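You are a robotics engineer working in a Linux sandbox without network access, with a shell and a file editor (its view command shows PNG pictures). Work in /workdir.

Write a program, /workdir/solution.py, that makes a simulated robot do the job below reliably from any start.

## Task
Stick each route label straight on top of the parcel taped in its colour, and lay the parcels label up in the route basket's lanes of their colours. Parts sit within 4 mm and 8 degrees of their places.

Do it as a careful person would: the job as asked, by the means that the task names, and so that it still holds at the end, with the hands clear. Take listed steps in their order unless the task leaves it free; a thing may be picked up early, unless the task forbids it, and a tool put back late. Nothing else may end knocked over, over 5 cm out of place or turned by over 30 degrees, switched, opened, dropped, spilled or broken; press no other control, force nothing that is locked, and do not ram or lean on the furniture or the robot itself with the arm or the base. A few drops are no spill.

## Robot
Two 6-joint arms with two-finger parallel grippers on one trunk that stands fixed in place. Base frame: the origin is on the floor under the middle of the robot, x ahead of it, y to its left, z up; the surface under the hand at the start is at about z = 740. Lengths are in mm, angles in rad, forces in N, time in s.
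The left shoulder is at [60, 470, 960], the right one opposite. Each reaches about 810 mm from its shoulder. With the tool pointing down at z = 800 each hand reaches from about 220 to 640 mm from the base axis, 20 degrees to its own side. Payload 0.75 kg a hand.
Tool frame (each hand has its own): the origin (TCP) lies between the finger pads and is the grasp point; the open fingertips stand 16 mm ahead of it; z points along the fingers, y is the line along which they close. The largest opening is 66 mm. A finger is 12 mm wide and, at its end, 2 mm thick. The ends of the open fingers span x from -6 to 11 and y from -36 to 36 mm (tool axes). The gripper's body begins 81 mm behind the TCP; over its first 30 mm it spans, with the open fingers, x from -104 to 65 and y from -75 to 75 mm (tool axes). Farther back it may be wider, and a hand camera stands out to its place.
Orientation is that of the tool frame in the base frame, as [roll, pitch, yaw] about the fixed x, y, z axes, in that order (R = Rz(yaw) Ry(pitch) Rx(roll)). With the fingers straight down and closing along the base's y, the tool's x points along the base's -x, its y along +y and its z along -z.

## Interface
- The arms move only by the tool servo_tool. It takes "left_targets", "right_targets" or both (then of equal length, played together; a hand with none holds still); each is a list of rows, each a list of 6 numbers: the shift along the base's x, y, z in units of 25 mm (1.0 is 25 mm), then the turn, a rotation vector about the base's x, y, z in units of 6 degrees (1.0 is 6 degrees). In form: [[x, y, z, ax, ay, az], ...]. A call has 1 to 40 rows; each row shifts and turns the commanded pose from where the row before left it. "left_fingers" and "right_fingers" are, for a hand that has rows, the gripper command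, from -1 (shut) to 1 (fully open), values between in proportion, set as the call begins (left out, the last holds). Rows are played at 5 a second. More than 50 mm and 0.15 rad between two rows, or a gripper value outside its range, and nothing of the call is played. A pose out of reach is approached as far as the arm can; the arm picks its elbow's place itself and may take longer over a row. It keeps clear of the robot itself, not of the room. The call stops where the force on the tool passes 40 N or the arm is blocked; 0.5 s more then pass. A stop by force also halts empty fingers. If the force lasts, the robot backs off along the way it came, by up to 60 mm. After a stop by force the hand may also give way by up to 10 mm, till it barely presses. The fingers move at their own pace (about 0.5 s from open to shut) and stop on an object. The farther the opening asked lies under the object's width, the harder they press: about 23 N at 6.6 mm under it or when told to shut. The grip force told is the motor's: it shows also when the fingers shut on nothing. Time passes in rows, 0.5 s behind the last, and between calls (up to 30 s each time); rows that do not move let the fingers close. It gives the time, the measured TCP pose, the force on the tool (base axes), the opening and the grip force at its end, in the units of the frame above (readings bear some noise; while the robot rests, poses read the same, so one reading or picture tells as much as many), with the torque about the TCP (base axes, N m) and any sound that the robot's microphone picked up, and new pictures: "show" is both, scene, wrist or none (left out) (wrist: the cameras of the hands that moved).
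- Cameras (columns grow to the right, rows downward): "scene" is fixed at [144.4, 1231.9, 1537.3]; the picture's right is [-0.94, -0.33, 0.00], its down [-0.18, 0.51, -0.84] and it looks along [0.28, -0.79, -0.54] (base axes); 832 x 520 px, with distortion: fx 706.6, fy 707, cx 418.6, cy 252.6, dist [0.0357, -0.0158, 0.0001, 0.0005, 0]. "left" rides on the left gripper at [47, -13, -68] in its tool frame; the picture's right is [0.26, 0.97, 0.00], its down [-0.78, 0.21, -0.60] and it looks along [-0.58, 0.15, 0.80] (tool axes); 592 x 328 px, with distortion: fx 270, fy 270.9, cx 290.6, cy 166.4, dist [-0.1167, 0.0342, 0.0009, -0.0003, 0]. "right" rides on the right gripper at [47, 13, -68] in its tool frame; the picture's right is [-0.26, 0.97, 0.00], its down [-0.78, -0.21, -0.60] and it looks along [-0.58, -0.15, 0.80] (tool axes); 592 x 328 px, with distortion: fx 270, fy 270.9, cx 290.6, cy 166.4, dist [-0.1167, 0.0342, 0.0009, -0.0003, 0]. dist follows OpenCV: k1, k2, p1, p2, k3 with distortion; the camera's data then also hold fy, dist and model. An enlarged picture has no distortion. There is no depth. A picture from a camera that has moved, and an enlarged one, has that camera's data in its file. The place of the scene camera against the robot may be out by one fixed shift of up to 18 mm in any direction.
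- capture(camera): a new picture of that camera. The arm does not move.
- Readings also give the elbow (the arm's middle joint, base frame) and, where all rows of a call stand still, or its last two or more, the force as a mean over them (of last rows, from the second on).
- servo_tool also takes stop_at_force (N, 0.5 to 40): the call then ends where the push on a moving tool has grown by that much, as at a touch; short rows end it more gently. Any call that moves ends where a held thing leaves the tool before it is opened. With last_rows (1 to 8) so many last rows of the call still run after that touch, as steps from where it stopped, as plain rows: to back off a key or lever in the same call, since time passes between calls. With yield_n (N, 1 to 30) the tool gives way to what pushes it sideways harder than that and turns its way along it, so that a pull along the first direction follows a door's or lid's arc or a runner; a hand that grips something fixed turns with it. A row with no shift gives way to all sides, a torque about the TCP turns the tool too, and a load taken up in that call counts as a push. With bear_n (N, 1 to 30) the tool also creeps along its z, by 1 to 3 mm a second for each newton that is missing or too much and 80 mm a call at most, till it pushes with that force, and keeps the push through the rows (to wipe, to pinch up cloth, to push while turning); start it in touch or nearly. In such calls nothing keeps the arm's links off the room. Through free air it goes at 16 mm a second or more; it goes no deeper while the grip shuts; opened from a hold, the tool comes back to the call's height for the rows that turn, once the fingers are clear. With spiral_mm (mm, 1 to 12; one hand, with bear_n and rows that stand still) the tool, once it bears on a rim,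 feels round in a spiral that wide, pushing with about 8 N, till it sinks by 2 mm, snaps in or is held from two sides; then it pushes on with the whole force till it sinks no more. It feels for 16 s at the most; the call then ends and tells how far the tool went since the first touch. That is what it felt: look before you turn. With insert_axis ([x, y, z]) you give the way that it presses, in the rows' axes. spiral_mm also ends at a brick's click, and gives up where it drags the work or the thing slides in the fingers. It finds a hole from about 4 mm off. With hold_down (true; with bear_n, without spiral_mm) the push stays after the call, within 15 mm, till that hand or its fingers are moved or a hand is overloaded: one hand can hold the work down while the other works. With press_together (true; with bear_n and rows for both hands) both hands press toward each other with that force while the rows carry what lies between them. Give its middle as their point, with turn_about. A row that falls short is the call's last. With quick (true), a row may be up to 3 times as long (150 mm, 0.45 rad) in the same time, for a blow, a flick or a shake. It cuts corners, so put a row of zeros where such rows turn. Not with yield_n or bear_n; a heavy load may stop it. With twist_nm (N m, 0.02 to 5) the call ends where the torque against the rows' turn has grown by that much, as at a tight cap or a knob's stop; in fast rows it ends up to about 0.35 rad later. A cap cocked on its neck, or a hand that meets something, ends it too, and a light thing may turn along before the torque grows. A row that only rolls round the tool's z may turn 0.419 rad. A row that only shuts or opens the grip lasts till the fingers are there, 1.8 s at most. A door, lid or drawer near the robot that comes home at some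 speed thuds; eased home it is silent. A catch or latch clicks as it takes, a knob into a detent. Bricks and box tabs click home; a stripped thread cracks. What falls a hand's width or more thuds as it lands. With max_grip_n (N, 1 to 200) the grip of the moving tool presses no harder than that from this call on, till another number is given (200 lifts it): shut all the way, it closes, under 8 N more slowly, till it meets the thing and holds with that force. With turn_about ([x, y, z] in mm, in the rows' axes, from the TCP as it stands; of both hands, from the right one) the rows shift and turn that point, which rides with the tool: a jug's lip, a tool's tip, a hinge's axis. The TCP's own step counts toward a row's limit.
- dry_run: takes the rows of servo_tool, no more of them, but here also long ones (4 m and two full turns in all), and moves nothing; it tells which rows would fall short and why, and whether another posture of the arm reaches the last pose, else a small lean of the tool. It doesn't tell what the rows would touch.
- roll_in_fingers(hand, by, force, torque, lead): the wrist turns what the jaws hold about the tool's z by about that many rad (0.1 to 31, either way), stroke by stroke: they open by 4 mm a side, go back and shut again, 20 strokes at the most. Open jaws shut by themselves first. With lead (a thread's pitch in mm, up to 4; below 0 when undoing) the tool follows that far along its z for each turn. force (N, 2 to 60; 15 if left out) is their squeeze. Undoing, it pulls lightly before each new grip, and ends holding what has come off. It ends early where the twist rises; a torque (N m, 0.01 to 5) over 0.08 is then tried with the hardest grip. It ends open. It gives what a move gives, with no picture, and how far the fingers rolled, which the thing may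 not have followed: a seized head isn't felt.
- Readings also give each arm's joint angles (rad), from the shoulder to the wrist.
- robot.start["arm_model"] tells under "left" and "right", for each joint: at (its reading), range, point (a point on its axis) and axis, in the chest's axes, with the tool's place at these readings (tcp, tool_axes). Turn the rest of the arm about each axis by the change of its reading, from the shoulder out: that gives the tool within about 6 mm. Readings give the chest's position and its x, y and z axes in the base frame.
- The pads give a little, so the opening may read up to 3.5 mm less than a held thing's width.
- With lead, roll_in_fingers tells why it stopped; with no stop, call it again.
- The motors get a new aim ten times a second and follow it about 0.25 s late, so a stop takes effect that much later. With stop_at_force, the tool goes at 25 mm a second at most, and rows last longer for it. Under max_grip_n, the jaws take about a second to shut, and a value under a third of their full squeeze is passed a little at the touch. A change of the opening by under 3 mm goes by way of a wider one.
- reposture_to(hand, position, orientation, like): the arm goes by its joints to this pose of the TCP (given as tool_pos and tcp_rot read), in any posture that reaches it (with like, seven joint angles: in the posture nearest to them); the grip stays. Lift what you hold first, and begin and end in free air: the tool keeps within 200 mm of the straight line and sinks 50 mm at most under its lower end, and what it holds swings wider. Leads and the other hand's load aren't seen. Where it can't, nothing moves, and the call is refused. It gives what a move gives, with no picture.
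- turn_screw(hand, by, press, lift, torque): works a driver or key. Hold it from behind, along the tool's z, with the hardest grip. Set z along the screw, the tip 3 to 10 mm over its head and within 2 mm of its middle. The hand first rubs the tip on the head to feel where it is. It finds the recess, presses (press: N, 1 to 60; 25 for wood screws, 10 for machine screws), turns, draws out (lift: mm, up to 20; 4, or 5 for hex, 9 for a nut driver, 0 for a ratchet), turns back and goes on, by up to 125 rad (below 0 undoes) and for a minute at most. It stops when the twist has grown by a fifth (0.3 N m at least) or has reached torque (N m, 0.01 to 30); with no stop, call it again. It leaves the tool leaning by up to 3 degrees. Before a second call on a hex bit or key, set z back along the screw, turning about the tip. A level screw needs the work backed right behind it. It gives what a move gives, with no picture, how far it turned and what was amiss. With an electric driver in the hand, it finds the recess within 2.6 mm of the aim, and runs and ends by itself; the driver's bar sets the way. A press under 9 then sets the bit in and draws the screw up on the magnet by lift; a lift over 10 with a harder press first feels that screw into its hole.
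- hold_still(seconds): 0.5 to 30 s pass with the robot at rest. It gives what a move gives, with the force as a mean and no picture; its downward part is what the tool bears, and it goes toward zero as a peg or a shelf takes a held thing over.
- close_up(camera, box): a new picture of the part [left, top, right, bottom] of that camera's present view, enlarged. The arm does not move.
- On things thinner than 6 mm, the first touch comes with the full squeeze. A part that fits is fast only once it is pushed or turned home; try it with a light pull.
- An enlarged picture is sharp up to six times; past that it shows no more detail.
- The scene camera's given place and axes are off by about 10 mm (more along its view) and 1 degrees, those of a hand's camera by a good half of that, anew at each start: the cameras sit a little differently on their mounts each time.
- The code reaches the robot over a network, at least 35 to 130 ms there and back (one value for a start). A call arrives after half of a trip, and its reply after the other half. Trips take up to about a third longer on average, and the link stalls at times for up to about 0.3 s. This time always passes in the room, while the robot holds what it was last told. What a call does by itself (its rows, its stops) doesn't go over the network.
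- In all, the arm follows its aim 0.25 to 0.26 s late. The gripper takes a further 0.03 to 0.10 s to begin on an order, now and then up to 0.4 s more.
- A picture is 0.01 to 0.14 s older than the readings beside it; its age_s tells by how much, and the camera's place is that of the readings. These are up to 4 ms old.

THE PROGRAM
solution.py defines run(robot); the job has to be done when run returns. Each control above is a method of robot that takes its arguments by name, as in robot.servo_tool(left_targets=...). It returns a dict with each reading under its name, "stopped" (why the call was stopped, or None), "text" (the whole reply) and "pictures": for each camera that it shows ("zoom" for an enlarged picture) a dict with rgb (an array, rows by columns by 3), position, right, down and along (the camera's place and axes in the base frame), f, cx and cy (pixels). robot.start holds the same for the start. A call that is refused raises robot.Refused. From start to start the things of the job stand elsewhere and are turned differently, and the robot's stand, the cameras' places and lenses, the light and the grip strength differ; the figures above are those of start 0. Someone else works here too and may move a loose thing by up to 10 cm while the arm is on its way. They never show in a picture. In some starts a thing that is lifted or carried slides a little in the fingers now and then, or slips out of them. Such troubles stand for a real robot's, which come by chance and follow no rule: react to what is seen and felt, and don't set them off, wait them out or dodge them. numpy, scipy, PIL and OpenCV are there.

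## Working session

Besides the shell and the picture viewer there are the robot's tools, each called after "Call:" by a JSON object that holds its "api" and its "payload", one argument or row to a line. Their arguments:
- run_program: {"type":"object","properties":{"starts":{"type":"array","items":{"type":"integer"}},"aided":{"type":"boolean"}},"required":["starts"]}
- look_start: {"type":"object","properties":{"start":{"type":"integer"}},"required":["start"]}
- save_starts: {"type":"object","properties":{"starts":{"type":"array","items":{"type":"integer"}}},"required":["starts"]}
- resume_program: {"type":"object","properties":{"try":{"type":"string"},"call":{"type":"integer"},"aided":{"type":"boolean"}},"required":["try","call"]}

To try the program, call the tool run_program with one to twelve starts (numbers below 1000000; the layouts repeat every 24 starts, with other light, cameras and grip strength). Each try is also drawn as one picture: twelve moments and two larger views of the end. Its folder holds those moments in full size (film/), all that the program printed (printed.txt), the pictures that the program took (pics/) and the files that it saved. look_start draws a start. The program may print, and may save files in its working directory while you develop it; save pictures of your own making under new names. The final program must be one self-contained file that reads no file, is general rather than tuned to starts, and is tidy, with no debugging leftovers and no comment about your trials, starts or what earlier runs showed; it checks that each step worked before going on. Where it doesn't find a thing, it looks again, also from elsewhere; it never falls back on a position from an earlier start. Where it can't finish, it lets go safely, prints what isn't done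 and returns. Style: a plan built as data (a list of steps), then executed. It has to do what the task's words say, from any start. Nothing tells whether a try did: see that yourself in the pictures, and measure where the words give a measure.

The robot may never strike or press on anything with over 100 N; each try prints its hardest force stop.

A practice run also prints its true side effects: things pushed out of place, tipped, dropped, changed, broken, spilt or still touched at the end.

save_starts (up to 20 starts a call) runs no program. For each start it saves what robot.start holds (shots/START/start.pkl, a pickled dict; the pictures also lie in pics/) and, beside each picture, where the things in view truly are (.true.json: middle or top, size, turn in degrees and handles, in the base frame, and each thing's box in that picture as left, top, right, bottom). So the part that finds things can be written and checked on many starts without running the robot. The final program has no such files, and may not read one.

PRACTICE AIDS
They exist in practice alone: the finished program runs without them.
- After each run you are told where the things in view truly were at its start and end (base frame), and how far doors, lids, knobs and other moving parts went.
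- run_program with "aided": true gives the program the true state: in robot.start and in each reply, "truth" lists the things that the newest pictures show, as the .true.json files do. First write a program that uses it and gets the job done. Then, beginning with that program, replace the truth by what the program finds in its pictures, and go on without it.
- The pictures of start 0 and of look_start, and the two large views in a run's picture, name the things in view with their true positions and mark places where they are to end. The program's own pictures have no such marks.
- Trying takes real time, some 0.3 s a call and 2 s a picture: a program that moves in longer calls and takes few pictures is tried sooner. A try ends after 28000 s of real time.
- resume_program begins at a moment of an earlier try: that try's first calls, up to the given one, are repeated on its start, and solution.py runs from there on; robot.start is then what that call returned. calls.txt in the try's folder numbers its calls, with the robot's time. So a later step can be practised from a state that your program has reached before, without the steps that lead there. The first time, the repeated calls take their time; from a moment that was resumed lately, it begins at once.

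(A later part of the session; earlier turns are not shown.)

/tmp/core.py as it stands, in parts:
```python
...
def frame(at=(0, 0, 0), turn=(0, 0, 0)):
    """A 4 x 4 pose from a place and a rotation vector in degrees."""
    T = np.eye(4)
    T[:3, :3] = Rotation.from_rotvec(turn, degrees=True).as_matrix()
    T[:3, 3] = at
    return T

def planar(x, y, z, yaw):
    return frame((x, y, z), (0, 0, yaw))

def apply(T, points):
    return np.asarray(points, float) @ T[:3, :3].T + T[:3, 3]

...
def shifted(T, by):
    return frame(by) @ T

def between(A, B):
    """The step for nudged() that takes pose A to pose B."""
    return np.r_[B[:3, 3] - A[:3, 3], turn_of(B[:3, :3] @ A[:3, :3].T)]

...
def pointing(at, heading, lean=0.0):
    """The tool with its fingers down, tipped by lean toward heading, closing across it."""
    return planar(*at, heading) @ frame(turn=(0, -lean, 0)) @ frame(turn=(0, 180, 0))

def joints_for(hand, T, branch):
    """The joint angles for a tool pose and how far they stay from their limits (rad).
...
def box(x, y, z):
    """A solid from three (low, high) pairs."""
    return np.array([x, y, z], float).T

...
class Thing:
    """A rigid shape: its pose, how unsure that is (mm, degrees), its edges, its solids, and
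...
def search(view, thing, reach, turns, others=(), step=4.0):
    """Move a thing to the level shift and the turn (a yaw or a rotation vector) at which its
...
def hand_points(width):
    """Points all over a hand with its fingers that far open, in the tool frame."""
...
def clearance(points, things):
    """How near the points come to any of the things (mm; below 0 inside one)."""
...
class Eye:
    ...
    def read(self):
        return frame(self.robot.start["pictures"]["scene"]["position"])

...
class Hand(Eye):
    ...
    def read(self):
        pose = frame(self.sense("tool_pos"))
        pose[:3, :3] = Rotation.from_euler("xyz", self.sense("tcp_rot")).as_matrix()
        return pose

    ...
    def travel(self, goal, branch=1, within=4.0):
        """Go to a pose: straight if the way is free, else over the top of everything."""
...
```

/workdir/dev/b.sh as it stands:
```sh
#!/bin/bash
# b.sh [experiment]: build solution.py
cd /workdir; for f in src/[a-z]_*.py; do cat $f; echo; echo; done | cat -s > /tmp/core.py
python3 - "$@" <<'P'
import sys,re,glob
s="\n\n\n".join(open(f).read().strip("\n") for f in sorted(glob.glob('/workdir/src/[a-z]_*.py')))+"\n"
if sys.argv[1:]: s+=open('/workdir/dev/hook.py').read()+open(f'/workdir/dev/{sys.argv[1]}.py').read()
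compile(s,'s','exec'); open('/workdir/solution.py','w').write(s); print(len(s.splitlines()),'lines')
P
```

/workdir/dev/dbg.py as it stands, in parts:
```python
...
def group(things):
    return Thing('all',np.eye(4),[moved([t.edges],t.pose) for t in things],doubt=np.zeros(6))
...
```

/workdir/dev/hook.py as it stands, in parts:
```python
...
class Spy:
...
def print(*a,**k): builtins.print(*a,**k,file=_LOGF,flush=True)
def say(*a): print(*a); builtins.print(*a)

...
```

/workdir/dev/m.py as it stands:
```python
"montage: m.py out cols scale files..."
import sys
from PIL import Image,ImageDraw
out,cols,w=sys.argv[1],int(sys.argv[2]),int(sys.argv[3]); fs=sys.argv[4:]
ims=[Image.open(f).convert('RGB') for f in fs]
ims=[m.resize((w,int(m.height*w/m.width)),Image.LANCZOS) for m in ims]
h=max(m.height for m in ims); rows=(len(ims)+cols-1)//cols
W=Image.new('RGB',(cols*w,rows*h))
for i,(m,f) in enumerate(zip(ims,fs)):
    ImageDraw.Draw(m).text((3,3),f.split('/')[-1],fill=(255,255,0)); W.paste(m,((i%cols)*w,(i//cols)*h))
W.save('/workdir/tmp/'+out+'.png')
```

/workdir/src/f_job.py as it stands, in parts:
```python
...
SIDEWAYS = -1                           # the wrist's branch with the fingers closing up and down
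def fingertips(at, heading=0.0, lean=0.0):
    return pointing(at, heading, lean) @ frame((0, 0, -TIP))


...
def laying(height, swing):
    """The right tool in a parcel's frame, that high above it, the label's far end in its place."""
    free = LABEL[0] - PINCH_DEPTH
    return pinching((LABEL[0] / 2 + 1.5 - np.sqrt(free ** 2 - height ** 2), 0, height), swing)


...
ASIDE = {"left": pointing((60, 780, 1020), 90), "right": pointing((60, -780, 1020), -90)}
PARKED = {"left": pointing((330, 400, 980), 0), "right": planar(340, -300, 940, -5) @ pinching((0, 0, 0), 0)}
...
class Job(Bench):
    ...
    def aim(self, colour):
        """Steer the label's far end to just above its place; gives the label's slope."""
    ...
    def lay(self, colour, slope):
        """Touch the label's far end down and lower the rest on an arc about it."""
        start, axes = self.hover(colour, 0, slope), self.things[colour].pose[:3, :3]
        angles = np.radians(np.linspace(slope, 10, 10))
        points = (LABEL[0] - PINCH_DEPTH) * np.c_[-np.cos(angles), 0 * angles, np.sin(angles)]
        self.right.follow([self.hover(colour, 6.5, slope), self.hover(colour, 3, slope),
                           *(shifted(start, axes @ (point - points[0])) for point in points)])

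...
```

```bash
cd /workdir; sed -n '/== stick red/,/== file red/p' runs/028_start0/log.txt | cut -c1-150; sed -n '/== file orange/,/RESULT/p' runs/028_start0/log.txt | cut -c1-170 | head -50
```

```text
== stick red t 393.4 c 296 wall 490
 L67 c299 right missed [] err [ 6.4 -5.6  0.7 -1.5  0.9 -1. ] bas:60/63~0.99 red:113/117~0.96 dis:22/33~0.57
 L68 c303 left missed [] err [ 2.4  2.5 -1.8  0.4  0.9  0.8] red:77/82~0.93
 L69 c305 left missed [] err [ 1.8  1.7 -1.3  0.7  0.6  0.7] red:77/83~0.92
 L70 c307   label on parcel [12.8 -1.5] -0.6 m58/71 p22/25 true [12. -1. 35.  0.]
      end [42.1 -1.9 10.9] slope 41.4 miss [-2.6  1.5 -4.4  0.1 -0.   0.5]
 L71 c309   label on parcel [11.3 -1.5] -0.5 m63/71 p24/27 true [10.7 -1.3 32.   0. ]
      end [40.4 -1.8  7.9] slope 41.8 miss [-0.9  1.5 -1.4  0.1 -0.   0.4]
      follow [-0.1  0.9  0.4 -0.1 -0.1  0.1]
      follow [-0.4  0.1  0.  -0.1 -0.1  0.1]
      follow [ 1.8 -0.8  0.2  0.3  0.1 -0.3]
      follow [ 0.3 -0.6 -0.5 -0.1 -0.  -0. ]
      follow [ 1.9 -0.3  0.8  0.   0.  -0. ]
      follow [ 3.5  0.6  4.2 -0.1 -0.  -0. ]
      follow [ 4.9  1.4  7.6 -0.1  0.  -0. ]
      follow [ 5.9  1.8 11.1 -0.1  0.  -0. ]
      follow [ 7.   2.4 14.7 -0.1  0.  -0. ]
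      follow [ 7.8  2.9 18.5 -0.1  0.  -0. ]
      follow [ 8.5  3.2 22.3 -0.2 -0.  -0. ]
== smooth red t 430.4 c 329 wall 539
 L72 c332 left missed [] err [ 2.3  0.8  0.6  0.2 -0.5  0.7] red:59/59~1.00
   label on parcel [-0.5 -2.3] -0.2 m54/54 p59/59 true [-1.  -1.7  0.   0. ]
 L73 c340 left missed [] err [ 3.   2.4  0.1  0.3 -0.5  0.5] red:141/141~1.00
   label on parcel [-0.4 -2.3] -0.1 m54/54 p141/141 true [-0.1 -2.2  0.   0. ]
 L74 c347 left missed [] err [ 3.2  2.3 -0.1  0.1 -0.5  0.4] red:142/142~1.00
   label on parcel [-0.4 -2.3] -0.1 m82/82 p142/142 true [-1.  -1.7  0.   0. ]
== file red t 466.0 c 347 wall 573
== file orange t 619.7 c 469 wall 790
!! file orange Refused('row 1 steps farther than a row can; nothing moved') Traceback (most recent call last):
  File "solution.py", line 1694, in g
    try: r=f(self,*a)
           ~^^^^^^^^^
  File "solution.py", line 1530, in file
    hand.travel(shifted(self.lane(colour) @ way @ grasp, UP * height))
    ~~~~~~~~~~~^^^^^^^^^^^^^^^^^^^^^^^^^^^^^^^^^^^^^^^^^^^^^^^^^^^^^^^
  File "solution.py", line 918, in travel
    self.reach(goal, within=within)
    ~~~~~~~~~~^^^^^^^^^^^^^^^^^^^^^
  File "solution.py", line 872, in reach
    stopped = self.move(*poses, pace=pace)
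  File "solution.py", line 860, in move
    return self.servo(self.rows_along([self.pose, *poses], pace), **options)
           ~~~~~~~~~~^^^^^^^^^^^^^^^^^^^^^^^^^^^^^^^^^^^^^^^^^^^^^^^^^^^^^^^
  File "solution.py", line 828, in servo
    self.bench.reading = self.robot.servo_tool(**{f"{self.name}_targets": targets}, **options)
                         ~~~~~~~~~~~~~~~~~~~~~^^^^^^^^^^^^^^^^^^^^^^^^^^^^^^^^^^^^^^^^^^^^^^^^
  File "solution.py", line 1629, in g
    rep=f(**k); s.note(rep); s.n+=1; s.last=rep
           ~~~~~~~~~~~~^^
Refused: row 1 steps farther than a row can; nothing moved

== recover t 627.3 c 474 wall 798
 L102 c479 scene missed [] err [-10.2   2.3  -0.4  -0.1   0.6   0.3] bas:222/261~0.85 red:100/134~0.42 yel:98/130~0.81 gre:36/37~0.97 pur:113/135~0.84 ora:74/129~0.57 dis
== file orange t 631.2 c 479 wall 803
 L103 c483 left missed [] err [ 3.6  0.1  1.3  0.8 -1.4  0.7] bas:168/173~1.00 pur:85/111~0.64 dis:24/25~0.85
 L104 c485 left missed [] err [ 3.2 -0.7  1.   1.1 -1.3  0.6] bas:128/139~0.91 pur:90/103~0.77 dis:15/15~1.00
 L105 c488 left missed [] err [ 4.4 -6.5  2.5 -0.1 -1.2  0.6] ora:148/150~0.96 dis:22/22~1.00
 L106 c492 left missed [] err [ 4.  -6.6  2.5 -0.5 -1.1  0.5] ora:147/149~0.96
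!! file orange Trouble('the left hand was held up on its way') 
== recover t 644.3 c 493 wall 817
 L107 c499 scene missed [] err [-9.9  3.   0.2 -0.1  0.7  0.3] bas:221/261~0.85 yel:97/130~0.81 gre:56/60~0.93 pur:111/135~0.82 ora:117/171~0.68 dis:153/171~0.89
== file orange t 648.8 c 499 wall 822
 L108 c503 left missed [] err [ 5.3 -0.2  0.5  1.2 -0.8  0.8] bas:153/157~0.97 pur:92/119~0.61 dis:22/22~1.00
 L109 c505 left missed [] err [ 3.7 -0.9  0.7  1.4 -1.3  0.7] bas:112/123~0.98 pur:71/94~0.57 dis:15/16~0.89
 L110 c509 left missed [] err [ 5.3 -6.   2.   0.1 -1.3  0.8] ora:148/150~0.96 dis:18/18~1.00
 L111 c512 left missed [] err [ 4.3 -6.3  2.1 -0.6 -1.3  0.6] ora:142/147~0.93
 L112 c523 left missed [] err [ 3.2 -0.3  0.   1.3 -1.3  0.6] bas:28/34~0.82 pur:68/68~1.00 dis:17/17~1.00
      put 52 own [-0.2  2.3 51.7 -0.  -0.2  0.6] true [ 1.4  3.1 57.5  1. ]
 L113 c526 left missed [] err [ 3.8 -0.2  0.1  1.2 -1.4  0.5] bas:20/23~0.90 pur:43/46~0.89
      put 22 own [ 0.1 -0.7 21.  -0.3  0.4 -0.1] true [-0.2  0.3 26.5  0. ]
 L114 c528 left missed [] err [ 3.9 -0.2  0.3  1.2 -1.4  0.5] bas:30/30~1.00 pur:20/20~1.00
      put 6 own [-1.4  0.1  7.  -0.6 -0.1 -0.6] true [-1.2  0.5 11.5  0. ]
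 L115 c533 left missed [] err [ 3.9 -0.1  1.   1.2 -1.4  0.9] bas:95/102~0.92 pur:93/100~0.87 ora:149/150~0.98 dis:17/19~0.82
```

```bash
cd /workdir; cat > dev/x3.py <<'E'
def go(job):
    c='red'; r=job.right
    slope=job.aim(c); job.lay(c,slope)
    say(job.reading['text'][:900]); say([k for k in job.reading if not k.startswith(('left','right'))])
    say(joints_for('right',r.read,-1))
E
python3 dev/res.py 028_start0 71 x3
```

```text
1725 lines
028_start0 call 308
```

Call:
{"api": "resume_program", "payload": {
  "try": "028_start0",
  "call": 308,
  "aided": true
}}

```text
start 0: the program ran to its end; ended at 419 s after 15 calls; force stops 0; side effects: red label is still touched; picture: runs/029_start0/film.png
truly, at the start (base frame, mm): route basket middle [578.0, 290.0, 787.0], turned -79.0 degrees; red-taped parcel middle [313.0, 69.0, 765.0], turned 88.0 degrees; red route label middle [560.0, -49.0, 815.0], turned -102.0 degrees; yellow-taped parcel middle [311.0, 530.0, 761.0], turned 43.0 degrees; yellow route label middle [522.0, -228.0, 815.0], turned -102.0 degrees; green-taped parcel middle [366.0, -174.0, 768.0], turned -104.0 degrees; green route label middle [573.0, 11.0, 815.0], turned -102.0 degrees; purple-taped parcel middle [341.0, 264.0, 763.0], turned 124.0 degrees; purple route label middle [535.0, -168.0, 815.0], turned -102.0 degrees; orange-taped parcel middle [344.0, 396.0, 766.0], turned -75.0 degrees; orange route label middle [548.0, -108.0, 815.0], turned -102.0 degrees; label dispenser middle [582.0, -115.0, 777.0], turned -102.0 degrees
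truly, at the end (base frame, mm): route basket middle [578.0, 290.0, 787.0], turned -79.0 degrees; red-taped parcel middle [319.0, 76.0, 765.0], turned -61.0 degrees; red route label middle [324.0, 79.0, 810.0], turned -60.0 degrees; yellow-taped parcel middle [564.0, 362.0, 765.0], turned -80.0 degrees; yellow route label middle [563.0, 361.0, 786.0], turned -80.0 degrees; green-taped parcel middle [366.0, -174.0, 768.0], turned -104.0 degrees; green route label middle [573.0, 11.0, 815.0], turned -102.0 degrees; purple-taped parcel middle [592.0, 217.0, 767.0], turned 101.0 degrees; purple route label middle [593.0, 217.0, 790.0], turned -78.0 degrees; orange-taped parcel middle [344.0, 396.0, 766.0], turned -75.0 degrees; orange route label middle [548.0, -108.0, 815.0], turned -102.0 degrees; label dispenser middle [582.0, -115.0, 777.0], turned -102.0 degrees
truly, parts that move: brown folding box inner wall turns from 90 (shut) to 0 (open) degrees: -0 at the start, -0 to -0 on the way, -0 at the end; brown folding box wall top turns from 90 (shut) to 0 (open) degrees: -0 at the start, -0 to -0 on the way, -0 at the end; brown folding box front wall turns from 90 (shut) to 0 (open) degrees: -0 at the start, -0 to -0 on the way, -0 at the end
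time: 419.2
left_tool_pos: [347.0, 94.6, 843.9]
left_tcp_rot: [-3.128, -0.518, -2.642]
left_wrist_force: [-0.3, 0.6, 1.0]
left_ft_torque: [-0.02, 0.06, 0.01]
left_width: 65.9
left_grip_force: 0.1
left_joint angles: [0.717, 0.661, 0.0, 1.407, 0.511, 1.293, 1.021]
left_elbow: [234.0, 318.1, 1159.9]
right_tool_pos: [285.9, 66.3, 835.6]
right_tcp_rot: [2.208, -0.016, 2.117]
right_wrist_force: [0.9, 0.5, 2.0]
right_ft_torque: [0.0, 0.07, 0.07]
right_width: 0.4
right_grip_force: 22.3
right_joint angles: [1.375, 0.688, 0.0, 1.611, 1.703, -0.632, 0.421]
right_elbow: [106.1, -237.8, 1154.1]
right hand out of reach, approached as far as the arm can: row 1 (row 1: the arm would meet the robot's body; short by 10.0 mm and 0.0 rad)
right joints allow a turn about the tool's z of: [0.0, -2.443]
chest position: [0.0, -0.1, 959.9]
chest axes: [[1.0, 0.0, 0.0], [0.0, 1.0, 0.0], [0.0, 0.0, 1.0]]
['stopped', 'text', 'time', 'chest position', 'chest axes', 'truth', 'pictures']
(array([ 1.4,  0.7,  0. ,  1.6,  1.7, -0.6,  0.4]), np.float64(0.5323935473348339))
```

```bash
cd /workdir; cat > dev/x4.py <<'E'
import re
def run(robot):
    r=Spy(robot); job=Job(r); out=[]
    def probe(hand,T,d,n=36):
        rows=[between(hand.read,shifted(T,(0,0,120))),np.r_[0,0,-120,0,0,0]]+[np.r_[d,0,0,0]]*n
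        t=r.dry_run(**{hand.name+'_targets':(np.array(rows)/(25,25,25,6,6,6)).tolist()})['text']
        m=re.search(r'row (\d+)[^;]*?: ([^;]*)',t)
        if not out: say(t[:400])
        k=int(m.group(1))-2 if m else None
        last=None if k is None else shifted(T,np.array(d)*(k-.5))
        out.append((hand.name,last,m and m.group(2))); print(hand.name,k,m and m.group(2),None if last is None else last[:3,3])
    job.left.travel(pointing((330,200,990),0)); job.right.travel(PARKED['right'],SIDEWAYS)
    for z in (790,820,860,900): probe(job.left,fingertips((300,200,z),0,0),(-4,0,0))
    for x in (120,60): probe(job.left,fingertips((x,200,960),0,0),(0,0,-4))
    for lean in (0,15,30,45):
        for flip in (0,180): 
            for h in (0,40,80): probe(job.left,fingertips((370,150,770),h,lean)@frame(turn=(0,0,flip)),(-4,0,0))
    job.left.travel(ASIDE['left'])
    for y in (-40,70,180):
        for h in (0,20,40,60,80,100):
            for sw in (0,20): probe(job.right,planar(380,y,785,h)@laying(8,sw),(-4,0,0))
    pickle.dump(out,open('probe.pkl','wb'))
E
dev/b.sh x4
```

```text
1725 lines
```

Call:
{"api": "run_program", "payload": {
  "starts": [0],
  "aided": true
}}

```text
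start 0: the program ran to its end; ended at 12 s after 71 calls; force stops 0; side effects: none; picture: runs/030_start0/film.png
truly, at the start (base frame, mm): route basket middle [578.0, 290.0, 787.0], turned -79.0 degrees; red-taped parcel middle [313.0, 69.0, 765.0], turned 88.0 degrees; red route label middle [560.0, -49.0, 815.0], turned -102.0 degrees; yellow-taped parcel middle [311.0, 530.0, 761.0], turned 43.0 degrees; yellow route label middle [522.0, -228.0, 815.0], turned -102.0 degrees; green-taped parcel middle [366.0, -174.0, 768.0], turned -104.0 degrees; green route label middle [573.0, 11.0, 815.0], turned -102.0 degrees; purple-taped parcel middle [341.0, 264.0, 763.0], turned 124.0 degrees; purple route label middle [535.0, -168.0, 815.0], turned -102.0 degrees; orange-taped parcel middle [344.0, 396.0, 766.0], turned -75.0 degrees; orange route label middle [548.0, -108.0, 815.0], turned -102.0 degrees; label dispenser middle [582.0, -115.0, 777.0], turned -102.0 degrees
truly, at the end (base frame, mm): route basket middle [578.0, 290.0, 787.0], turned -79.0 degrees; red-taped parcel middle [313.0, 69.0, 765.0], turned 88.0 degrees; red route label middle [560.0, -49.0, 815.0], turned -102.0 degrees; yellow-taped parcel middle [311.0, 530.0, 761.0], turned 43.0 degrees; yellow route label middle [522.0, -228.0, 815.0], turned -102.0 degrees; green-taped parcel middle [366.0, -174.0, 768.0], turned -104.0 degrees; green route label middle [573.0, 11.0, 815.0], turned -102.0 degrees; purple-taped parcel middle [341.0, 264.0, 763.0], turned 124.0 degrees; purple route label middle [535.0, -168.0, 815.0], turned -102.0 degrees; orange-taped parcel middle [344.0, 396.0, 766.0], turned -75.0 degrees; orange route label middle [548.0, -108.0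, 815.0], turned -102.0 degrees; track roller middle [525.0, -535.0, 762.0], turned 90.0 degrees; label dispenser middle [582.0, -115.0, 777.0], turned -102.0 degrees; track roller middle [525.0, -578.0, 762.0], turned 90.0 degrees; brake roller middle [525.0, -615.0, 762.0], turned 90.0 degrees; hand cream box middle [355.0, 680.0, 753.0], turned -5.0 degrees
left hand would fall short: row 30, 31, 32, 33, 34, 35, 36, 37, 38 (row 30: the arm would meet the robot's body; short by 5.0 mm and 0.0 rad; no clear posture reaches the last pose from here)
```

```bash
cd /workdir; cat > dev/t22.py <<'E'
exec(open('/workdir/dev/rp.py').read())
out=pickle.load(open('/workdir/runs/030_start0/probe.pkl','rb'))
for name,T,why in out:
    if T is None: continue
    if 'body' not in why: print(name,why[:40],T[:3,3]); continue
    w=66
    P=apply(T,hand_points(w)); 
    print(name[0],T[:3,3],'z',T[:3,2].round(1),'x',T[:3,0].round(1),[round(clearance(P,[Thing('s',np.eye(4),solids=[box((-200,X),(-700,700),(700,Z))])])) for X,Z in ((180,850),(170,830),(180,820),(190,830))],'min x under 850: %.0f'%P[P[:,2]<850,0].min() if (P[:,2]<850).any() else '')
E
python3 dev/t22.py
```

```text
l [190. 200. 806.] z [ 0.  0. -1.] x [-1.  0. -0.] [-10, 3, -3, -13] min x under 850: 170
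l [182. 200. 836.] z [ 0.  0. -1.] x [-1.  0. -0.] [-9, 2, 0, -10] min x under 850: 169
l [120. 200. 842.] z [ 0.  0. -1.] x [-1.  0. -0.] [-24, -4, 6, -4] min x under 850: 107
l [ 60. 200. 842.] z [ 0.  0. -1.] x [-1.  0. -0.] [-24, -4, 6, -4] min x under 850: 47
l [228. 150. 786.] z [ 0.  0. -1.] x [-0.8 -0.6 -0. ] [-9, 2, 0, -10] min x under 850: 168
l [236. 150. 786.] z [ 0.  0. -1.] x [-0.2 -1.  -0. ] [-9, 2, 0, -10] min x under 850: 169
l [232. 150. 786.] z [ 0.  0. -1.] x [0.2 1.  0. ] [-14, 2, -3, -13] min x under 850: 165
l [240.8 147.3 785.5] z [ 0.2  0.2 -1. ] x [-0.7 -0.6 -0.3] [-16, 4, 3, -7] min x under 850: 158
l [239.3 145.9 785.5] z [ 0.   0.3 -1. ] x [-0.2 -1.  -0.3] [-10, 2, -2, -12] min x under 850: 158
l [236.8 147.3 785.5] z [ 0.2  0.2 -1. ] x [0.7 0.6 0.3] [-15, -1, -2, -12] min x under 850: 115
l [235.3 145.9 785.5] z [ 0.   0.3 -1. ] x [0.2 1.  0.3] [-14, -2, -6, -16] min x under 850: 151
l [272.  150.  783.9] z [ 0.5  0.  -0.9] x [-0.9  0.  -0.5] [-12, 1, -1, -11] min x under 850: 166
l [249.9 144.9 783.9] z [ 0.4  0.3 -0.9] x [-0.7 -0.6 -0.5] [-23, -11, -10, -20] min x under 850: 149
l [242.6 142.1 783.9] z [ 0.1  0.5 -0.9] x [-0.2 -0.9 -0.5] [-16, 2, -6, -16] min x under 850: 157
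l [320.  150.  783.9] z [ 0.5  0.  -0.9] x [0.9 0.  0.5] [-21, -7, -10, -20] min x under 850: 149
l [293.9 144.9 783.9] z [ 0.4  0.3 -0.9] x [0.7 0.6 0.5] [-21, -11, -16, -26] min x under 850: 148
l [238.6 142.1 783.9] z [ 0.1  0.5 -0.9] x [0.2 0.9 0.5] [-24, -4, -9, -19] min x under 850: 150
l [276.7 150.  781.3] z [ 0.7  0.  -0.7] x [-0.7  0.  -0.7] [-20, -10, -14, -24] min x under 850: 160
l [275.3 142.7 781.3] z [ 0.5  0.5 -0.7] x [-0.5 -0.5 -0.7] [-19, -4, -13, -23] min x under 850: 160
l [262.  138.9 781.3] z [ 0.1  0.7 -0.7] x [-0.1 -0.7 -0.7] [-7, 3, -4, -14] min x under 850: 173
l [336.7 150.  781.3] z [ 0.7  0.  -0.7] x [0.7 0.  0.7] [-24, -14, -24, -34] min x under 850: 156
l [311.3 142.7 781.3] z [ 0.5  0.5 -0.7] x [0.5 0.5 0.7] [-21, -11, -21, -31] min x under 850: 159
l [258.  138.9 781.3] z [ 0.1  0.7 -0.7] x [0.1 0.7 0.7] [-13, -3, -10, -20] min x under 850: 167
r [296.4 -40.  802.9] z [ 0.8  0.  -0.6] x [-0.  1. -0.] [-6, 4, -6, -16] min x under 850: 174
r [297.1 -45.5 802.3] z [ 0.7  0.3 -0.6] x [-0.3  0.9  0.2] [-8, 2, -8, -18] min x under 850: 172
r [294.6 -52.9 802.9] z [ 0.7  0.3 -0.6] x [-0.3  0.9 -0. ] [-10, 0, -10, -20] min x under 850: 170
r [281.2 -57.7 802.3] z [ 0.6  0.6 -0.6] x [-0.6  0.8  0.2] [-14, -4, -14, -24] min x under 850: 166
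r [277.2 -64.2 802.9] z [ 0.6  0.5 -0.6] x [-0.6  0.8 -0. ] [-14, -4, -14, -24] min x under 850: 161
r [253.3 -67.9 802.3] z [ 0.3  0.7 -0.6] x [-0.8  0.5  0.2] [-18, -8, -15, -25] min x under 850: 155
r [247.2 -72.6 802.9] z [ 0.4  0.7 -0.6] x [-0.9  0.5 -0. ] [-25, -9, -17, -27] min x under 850: 142
right the arm can't take that pose from this p [372.3 -74.7 802.3]
right the arm can't take that pose from this p [385.  -77.3 802.3]
right the arm can't take that pose from this p [392.5 -77.  802.9]
r [296.4  70.  802.9] z [ 0.8  0.  -0.6] x [-0.  1. -0.] [-6, 4, -6, -16] min x under 850: 174
r [297.1  64.5 802.3] z [ 0.7  0.3 -0.6] x [-0.3  0.9  0.2] [-8, 2, -8, -18] min x under 850: 172
r [294.6  57.1 802.9] z [ 0.7  0.3 -0.6] x [-0.3  0.9 -0. ] [-10, 0, -10, -20] min x under 850: 170
r [281.2  52.3 802.3] z [ 0.6  0.6 -0.6] x [-0.6  0.8  0.2] [-14, -4, -14, -24] min x under 850: 166
r [277.2  45.8 802.9] z [ 0.6  0.5 -0.6] x [-0.6  0.8 -0. ] [-14, -4, -14, -24] min x under 850: 161
right the arm can't take that pose from this p [361.3  42.1 802.3]
right joint 4 at its end (1 is at the shoulder [367.2  37.4 802.9]
right the arm can't take that pose from this p [372.3  35.3 802.3]
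right the arm can't take that pose from this p [379.5  33.  802.9]
right the arm can't take that pose from this p [385.   32.7 802.3]
right the arm can't take that pose from this p [392.5  33.  802.9]
right the arm can't take that pose from this p [397.8  34.6 802.3]
right joint 2 at its end (1 is at the shoulder [348.4 180.  802.9]
r [297.1 174.5 802.3] z [ 0.7  0.3 -0.6] x [-0.3  0.9  0.2] [-8, 2, -8, -18] min x under 850: 172
right joint 2 at its end (1 is at the shoulder [346.6 167.1 802.9]
r [281.2 162.3 802.3] z [ 0.6  0.6 -0.6] x [-0.6  0.8  0.2] [-14, -4, -14, -24] min x under 850: 166
r [277.2 155.8 802.9] z [ 0.6  0.5 -0.6] x [-0.6  0.8 -0. ] [-14, -4, -14, -24] min x under 850: 161
right joint 4 at its end (1 is at the shoulder [361.3 152.1 802.3]
r [247.2 147.4 802.9] z [ 0.4  0.7 -0.6] x [-0.9  0.5 -0. ] [-25, -9, -17, -27] min x under 850: 142
right joint 4 at its end (1 is at the shoulder [372.3 145.3 802.3]
right joint 4 at its end (1 is at the shoulder [379.5 143.  802.9]
right the arm can't take that pose from this p [385.  142.7 802.3]
right the arm can't take that pose from this p [397.8 144.6 802.3]
```

```bash
cd /workdir; grep -h " L14[05] \| L150 " runs/028_start2/log.txt | cut -c1-170; grep " L143 " runs/028_start7/log.txt| cut -c1-170; grep " L4[1-3] \| L4[5-9] " runs/028_start5/log.txt| cut -c1-170;  python3 dev/m.py a 2 800 runs/028_start2/L1{40,50}_left.jpg runs/028_start7/L143_left.jpg runs/028_start5/L043_right.jpg
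```

```text
 L140 c631 left missed ['basket'] err [-4.9 -1.8 -5.7 -0.5 -1.3 -0.7] bas:68/114~0.37 pur:132/153~0.79 ora:119/123~0.95 red:74/75~0.97 gre:138/147~0.84 yel:65/74~0.69
 L145 c645 left missed ['basket'] err [-6.9 -2.1 -6.6 -0.6 -1.8 -0.5] bas:43/121~0.22 pur:138/153~0.82 ora:113/121~0.89 red:74/75~0.97 gre:143/152~0.82 yel:77/86~0.76
 L150 c658 left missed [] err [-1.   3.6 -2.7 -2.   0.4 -0.5] bas:67/78~0.98 pur:126/133~0.85 ora:109/123~0.69 red:64/80~0.71 gre:137/158~0.70 yel:58/78~0.67
 L143 c652 left missed ['red'] err [ 2.6  2.4 -2.7  3.1 -2.4 -2.5] bas:51/51~1.00 red:0/0~0.00 yel:57/66~0.57 gre:109/127~0.68 pur:120/130~0.79 ora:116/118~0.94
 L41 c173 right missed [] err [ 5.4 11.9 -1.7  0.2  1.5  0.4] dis:55/56~1.00
 L42 c175 right missed [] err [ 4.5 12.7 -2.3  0.1  1.3  1. ] dis:45/46~1.00
 L43 c178 right missed ['dispenser'] err [ 4.5 12.7 -2.3  0.1  1.3  1. ] dis:34/39~0.75
 L45 c190 scene missed [] err [10.8 15.1  9.  -0.   0.9  0.1] bas:63/80~0.92 dis:237/245~0.96 yel:73/84~0.78 gre:134/134~1.00 ora:16/16~1.00
 L46 c195 right missed [] err [ 5.9 14.8 -0.8  0.9  1.1  0.2] dis:56/57~0.96
 L47 c198 right missed [] err [ 5.2 14.7 -1.7  0.7  0.9  0.7] dis:46/47~1.00
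 L48 c200 right missed [] err [ 5.1 14.8 -2.   0.9  0.8  0.5] dis:40/41~0.99
 L49 c207 right missed [] err [ 0.9 14.4  4.3  1.7 -0.5  0.6] bas:82/97~0.95 yel:101/104~0.96
```

View /workdir/tmp/a.png

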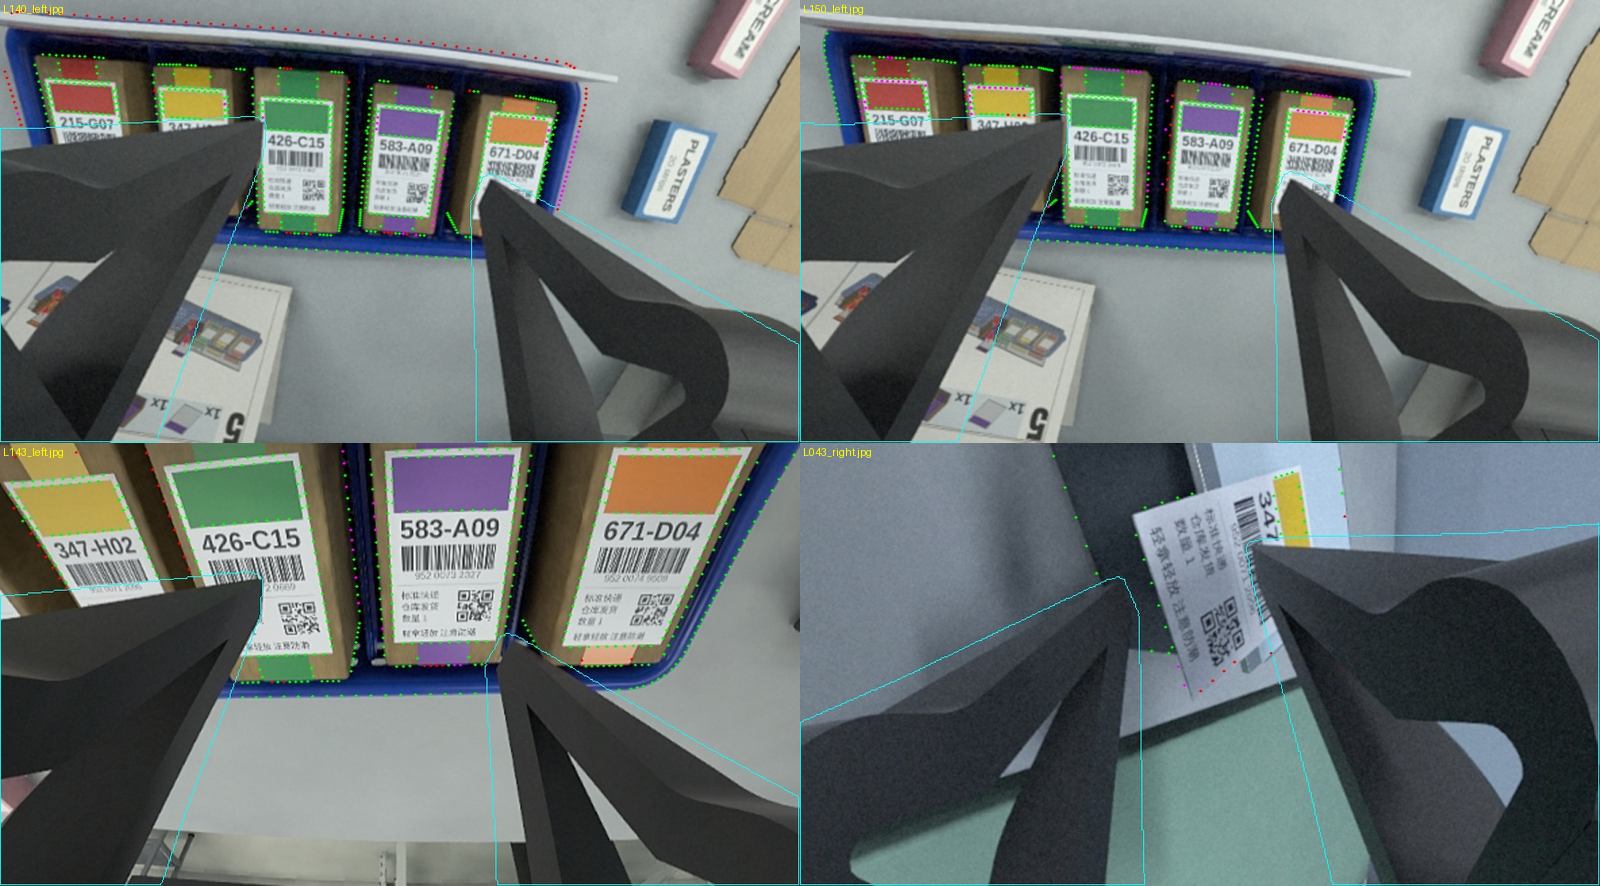

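```bash
cd /workdir; sed -n '/ L69 /,/ L76 /p' runs/028_start1/log.txt | cut -c1-190; sed -n '/ L9 /,/ L14 /p' runs/028_start1/log.txt | cut -c1-190; sed -n '/ L111 /,/ L122 /p' runs/028_start5/log.txt | cut -c1-150;  sed -n '/ L142 /,/ L145 /p' runs/028_start7/log.txt | cut -c1-100; grep -n " c64[4-9]\| c65[0-3]" runs/028_start7/log.txt | cut -c1-60; sed -n 645,653p runs/028_start7/calls.txt
```

```text
 L69 c301 left missed [] err [ 3.7 -0.4  0.5  1.6 -0.8 -3.5] red:79/86~0.88 yel:103/129~0.55 pur:96/96~1.00 bas:111/112~0.99 ora:60/70~0.68
 L70 c304 left missed [] err [ 1.8 -1.3 -0.4  1.6 -0.9 -3.8] yel:14/15~0.84 pur:91/91~1.00 bas:24/24~1.00 ora:41/46~0.81
   [stop] 308 stopped in row 6 (left hand): the held thing left the tool; the commanded pose is now the measured one
!! fetch purple Trouble('the left hand was held up on its way') 
== recover t 410.4 c 308 wall 492
 L71 c314 scene missed [] err [-26.4  -5.6  13.   -0.   -0.9   0.7] red:65/86~0.73 pur:70/70~1.00 dis:225/234~0.91 gre:88/99~0.71 bas:231/290~0.73 ora:63/80~0.71
== fetch purple t 415.9 c 314 wall 498
 L72 c315 scene missed [] err [-26.6  -5.3  12.9  -0.   -0.9   0.7] red:64/81~0.77 pur:70/70~1.00 dis:225/234~0.91 gre:88/99~0.71 bas:226/279~0.72 ora:62/82~0.71
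 L73 c318 left missed [] err [ 0.4 -1.2 -0.4  1.5 -1.4 -3.4] yel:71/91~0.59 pur:99/99~1.00 bas:73/88~0.58 ora:18/27~0.64
 L74 c321 left missed [] err [-0.  -2.5 -0.5  1.6 -1.2 -3.6] pur:89/89~1.00 bas:28/32~0.88 ora:28/36~0.75
 L75 c328 left missed [] err [-0.  -2.5 -0.5  1.6 -1.2 -3.6] 
      put 52 own [ 1.1 -0.1 51.3 -0.1  0.   0.1] true [-166.6 -120.5   50.    52. ]
 L76 c330 left missed [] err [-0.  -2.5 -0.5  1.6 -1.2 -3.6] 
 L9 c28 scene missed [] err [-28.2  -7.8  14.8   0.1  -0.6   0.3] red:120/122~0.98 yel:29/31~0.93 pur:43/44~0.96 dis:277/294~0.89 gre:116/127~0.76 bas:314/385~0.74
 L10 c31 left missed [] err [-0.  -1.9 -0.8  1.7 -1.2 -3.3] red:94/99~0.77 gre:75/88~0.80
 L11 c34 left missed [] err [ 0.1 -2.1 -0.7  1.7 -0.9 -3.9] red:89/89~1.00 gre:38/43~0.82
   [stop] 38 stopped in row 5 (left hand): the held thing left the tool; the commanded pose is now the measured one
!! fetch red Trouble('the red parcel slipped out') 
== recover t 65.4 c 42 wall 99
 L12 c47 scene missed [] err [-29.1  -8.3  15.2   0.1  -0.7   0.5] red:120/122~0.98 yel:37/42~0.86 pur:55/55~1.00 dis:277/294~0.89 gre:115/127~0.76 bas:241/306~0.72 ora:63/78~0.78
== fetch red t 69.5 c 47 wall 106
 L13 c48 scene missed [] err [-29.7  -8.7  15.4   0.1  -0.8   0.5] red:122/122~1.00 yel:38/45~0.82 pur:55/55~1.00 dis:277/294~0.89 gre:115/127~0.76 bas:242/305~0.72 ora:68/78~0.85
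 L14 c54 left missed [] err [-1.3 -2.5 -1.   1.5 -1.2 -3. ] red:94/99~0.77 gre:70/95~0.65
 L111 c523 scene missed [] err [16.4 11.8  3.8 -0.1  1.1 -0.2] bas:236/244~0.97 dis:72/72~1.00 yel:108/130~0.72 pur:115/133~0.81 ora:123/161~0.59 red:
== file orange t 679.3 c 523 wall 850
 L112 c526 left missed [] err [ 4.3  8.2 -0.7 -6.5  3.   3.4] bas:150/156~0.99 pur:106/122~0.79
 L113 c528 left missed [] err [ 2.6  8.1 -2.4 -6.   2.7  3.7] bas:118/126~0.96 pur:75/95~0.59
 L114 c532 left missed [] err [-1.8  8.8 -6.9 -6.2  4.4  5.7] dis:13/15~0.82 gre:27/27~1.00 ora:145/150~0.92
 L115 c535 left missed [] err [-1.9 10.4 -5.2 -5.9  4.3  5.9] ora:139/147~0.94
 L116 c543 left missed [] err [ 3.5  9.7 -2.  -6.5  3.1  3.6] bas:25/33~0.76 pur:67/69~0.91
      put 52 own [-1.3  3.8 48.2  0.5 -0.  -0.2] true [  -1.5    3.7   53.5 -180. ]
 L117 c547 left missed [] err [ 3.3  9.5 -1.5 -6.5  3.   3.6] bas:24/27~0.89 pur:55/55~1.00
      put 22 own [-1.1 -1.1 23.9  0.1  0.2  0.6] true [  -1.2   -0.3   28.5 -179. ]
 L118 c550 left missed [] err [ 3.1 10.  -1.8 -6.5  2.9  3.6] bas:31/31~1.00 pur:20/20~1.00
      put 6 own [-0.7 -0.1  5.4 -1.3  0.8 -0.2] true [  -0.2   -0.2   10.5 -180. ]
 L119 c555 left missed [] err [ 4.3  8.2 -2.3 -5.9  4.   3.2] bas:83/93~0.98 pur:81/97~0.67 ora:149/150~0.98
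 L120 c558 left missed [] err [ 4.   8.  -4.3 -5.6  3.7  2.8] bas:83/85~1.00 pur:74/92~0.73 ora:144/150~0.89
 L121 c561 left missed [] err [ 4.3 11.4 -2.1 -6.4  3.3  3.9] bas:55/67~0.93 pur:82/99~0.69 ora:146/148~0.98
!! file orange Trouble('the left hand was held up on its way') 
== recover t 716.4 c 562 wall 894
 L122 c568 scene missed [] err [17.9 11.   3.5 -0.1  1.2 -0.2] bas:223/230~0.95 dis:54/54~1.00 yel:105/130~0.72 gre:17/19~0.87 ora:124/137~0.94 red:11
 L142 c648 left missed [] err [ 2.   2.2 -3.5  3.3 -2.9 -2.5] bas:45/45~1.00 yel:25/28~0.60 gre:59/6
== file purple t 884.5 c 648 wall 1091
RESULT purple label [ 0. -0.  0.  0.] lane [1.2 0.8 4.  0. ] own [0.1 0.6 0.2]
== inspect red t 884.5 c 648 wall 1091
 L143 c652 left missed ['red'] err [ 2.6  2.4 -2.7  3.1 -2.4 -2.5] bas:51/51~1.00 red:0/0~0.00 yel:5
!! inspect red Trouble('the left camera does not see the red where it was') 
== recover t 888.6 c 652 wall 1097
 L144 c657 scene missed [] err [  8.   -4.4 -13.1  -0.6   0.7   0.3] bas:152/169~0.98 red:147/169~0.
== inspect red t 894.2 c 657 wall 1104
 L145 c662 left missed [] err [ 1.3  1.6 -1.1  3.7 -0.6 -3.1] bas:69/73~0.96 red:132/133~0.98 yel:59
299: L142 c648 left missed [] err [ 2.   2.2 -3.5  3.3 -2.9 
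303: L143 c652 left missed ['red'] err [ 2.6  2.4 -2.7  3.1 
645 882.6 s servo_tool
646 883.7 s servo_tool
647 884.5 s servo_tool
648 884.6 s capture
649 886.7 s servo_tool
650 887.7 s servo_tool
651 888.6 s servo_tool
652 888.7 s capture
653 891.3 s servo_tool
```

```bash
cd /workdir && ls . src dev runs | head -120 && wc -l src/*.py
```

```text
.:
dev
pics
runs
shots
solution.py
src
start0
tmp

dev:
_r.py
b.sh
dbg.py
e1.py
e2.py
e3.py
e4.py
e5.py
e6.py
hook.py
kin.py
lib0.py
m.py
res.py
rp.py
sub.py
sum.py
t1.py
t10.py
t11.py
t12.py
t13.py
t14.py
t15.py
t16.py
t17.py
t18.py
t19.py
t2.py
t20.py
t21.py
t22.py
t3.py
t4.py
t5.py
t6.py
t7.py
t8.py
t9.py
x1.py
x2.py
x3.py
x4.py
x5.py

runs:
002_start1
004_start3
005_start3
006_start3
007_start3
008_start3
009_start3
010_start3
011_start16
011_start2
011_start20
011_start22
011_start3
011_start6
012_start3
013_start3
014_start3
015_start3
016_start3
017_start3
018_start3
019_start3
020_start3
020_start30
020_start57
021_start3
022_start3
023_start3
024_start3
025_start3
026_start0
026_start1
026_start2
026_start5
027_start0
028_start0
028_start1
028_start2
028_start5
028_start7
028_start8
029_start0
030_start0

src:
a_geom.py
b_vision.py
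c_models.py
d_find.py
e_hands.py
f_job.py
g_run.py
  138 src/a_geom.py
  298 src/b_vision.py
  166 src/c_models.py
   69 src/d_find.py
  394 src/e_hands.py
  486 src/f_job.py
   44 src/g_run.py
 1595 total
```

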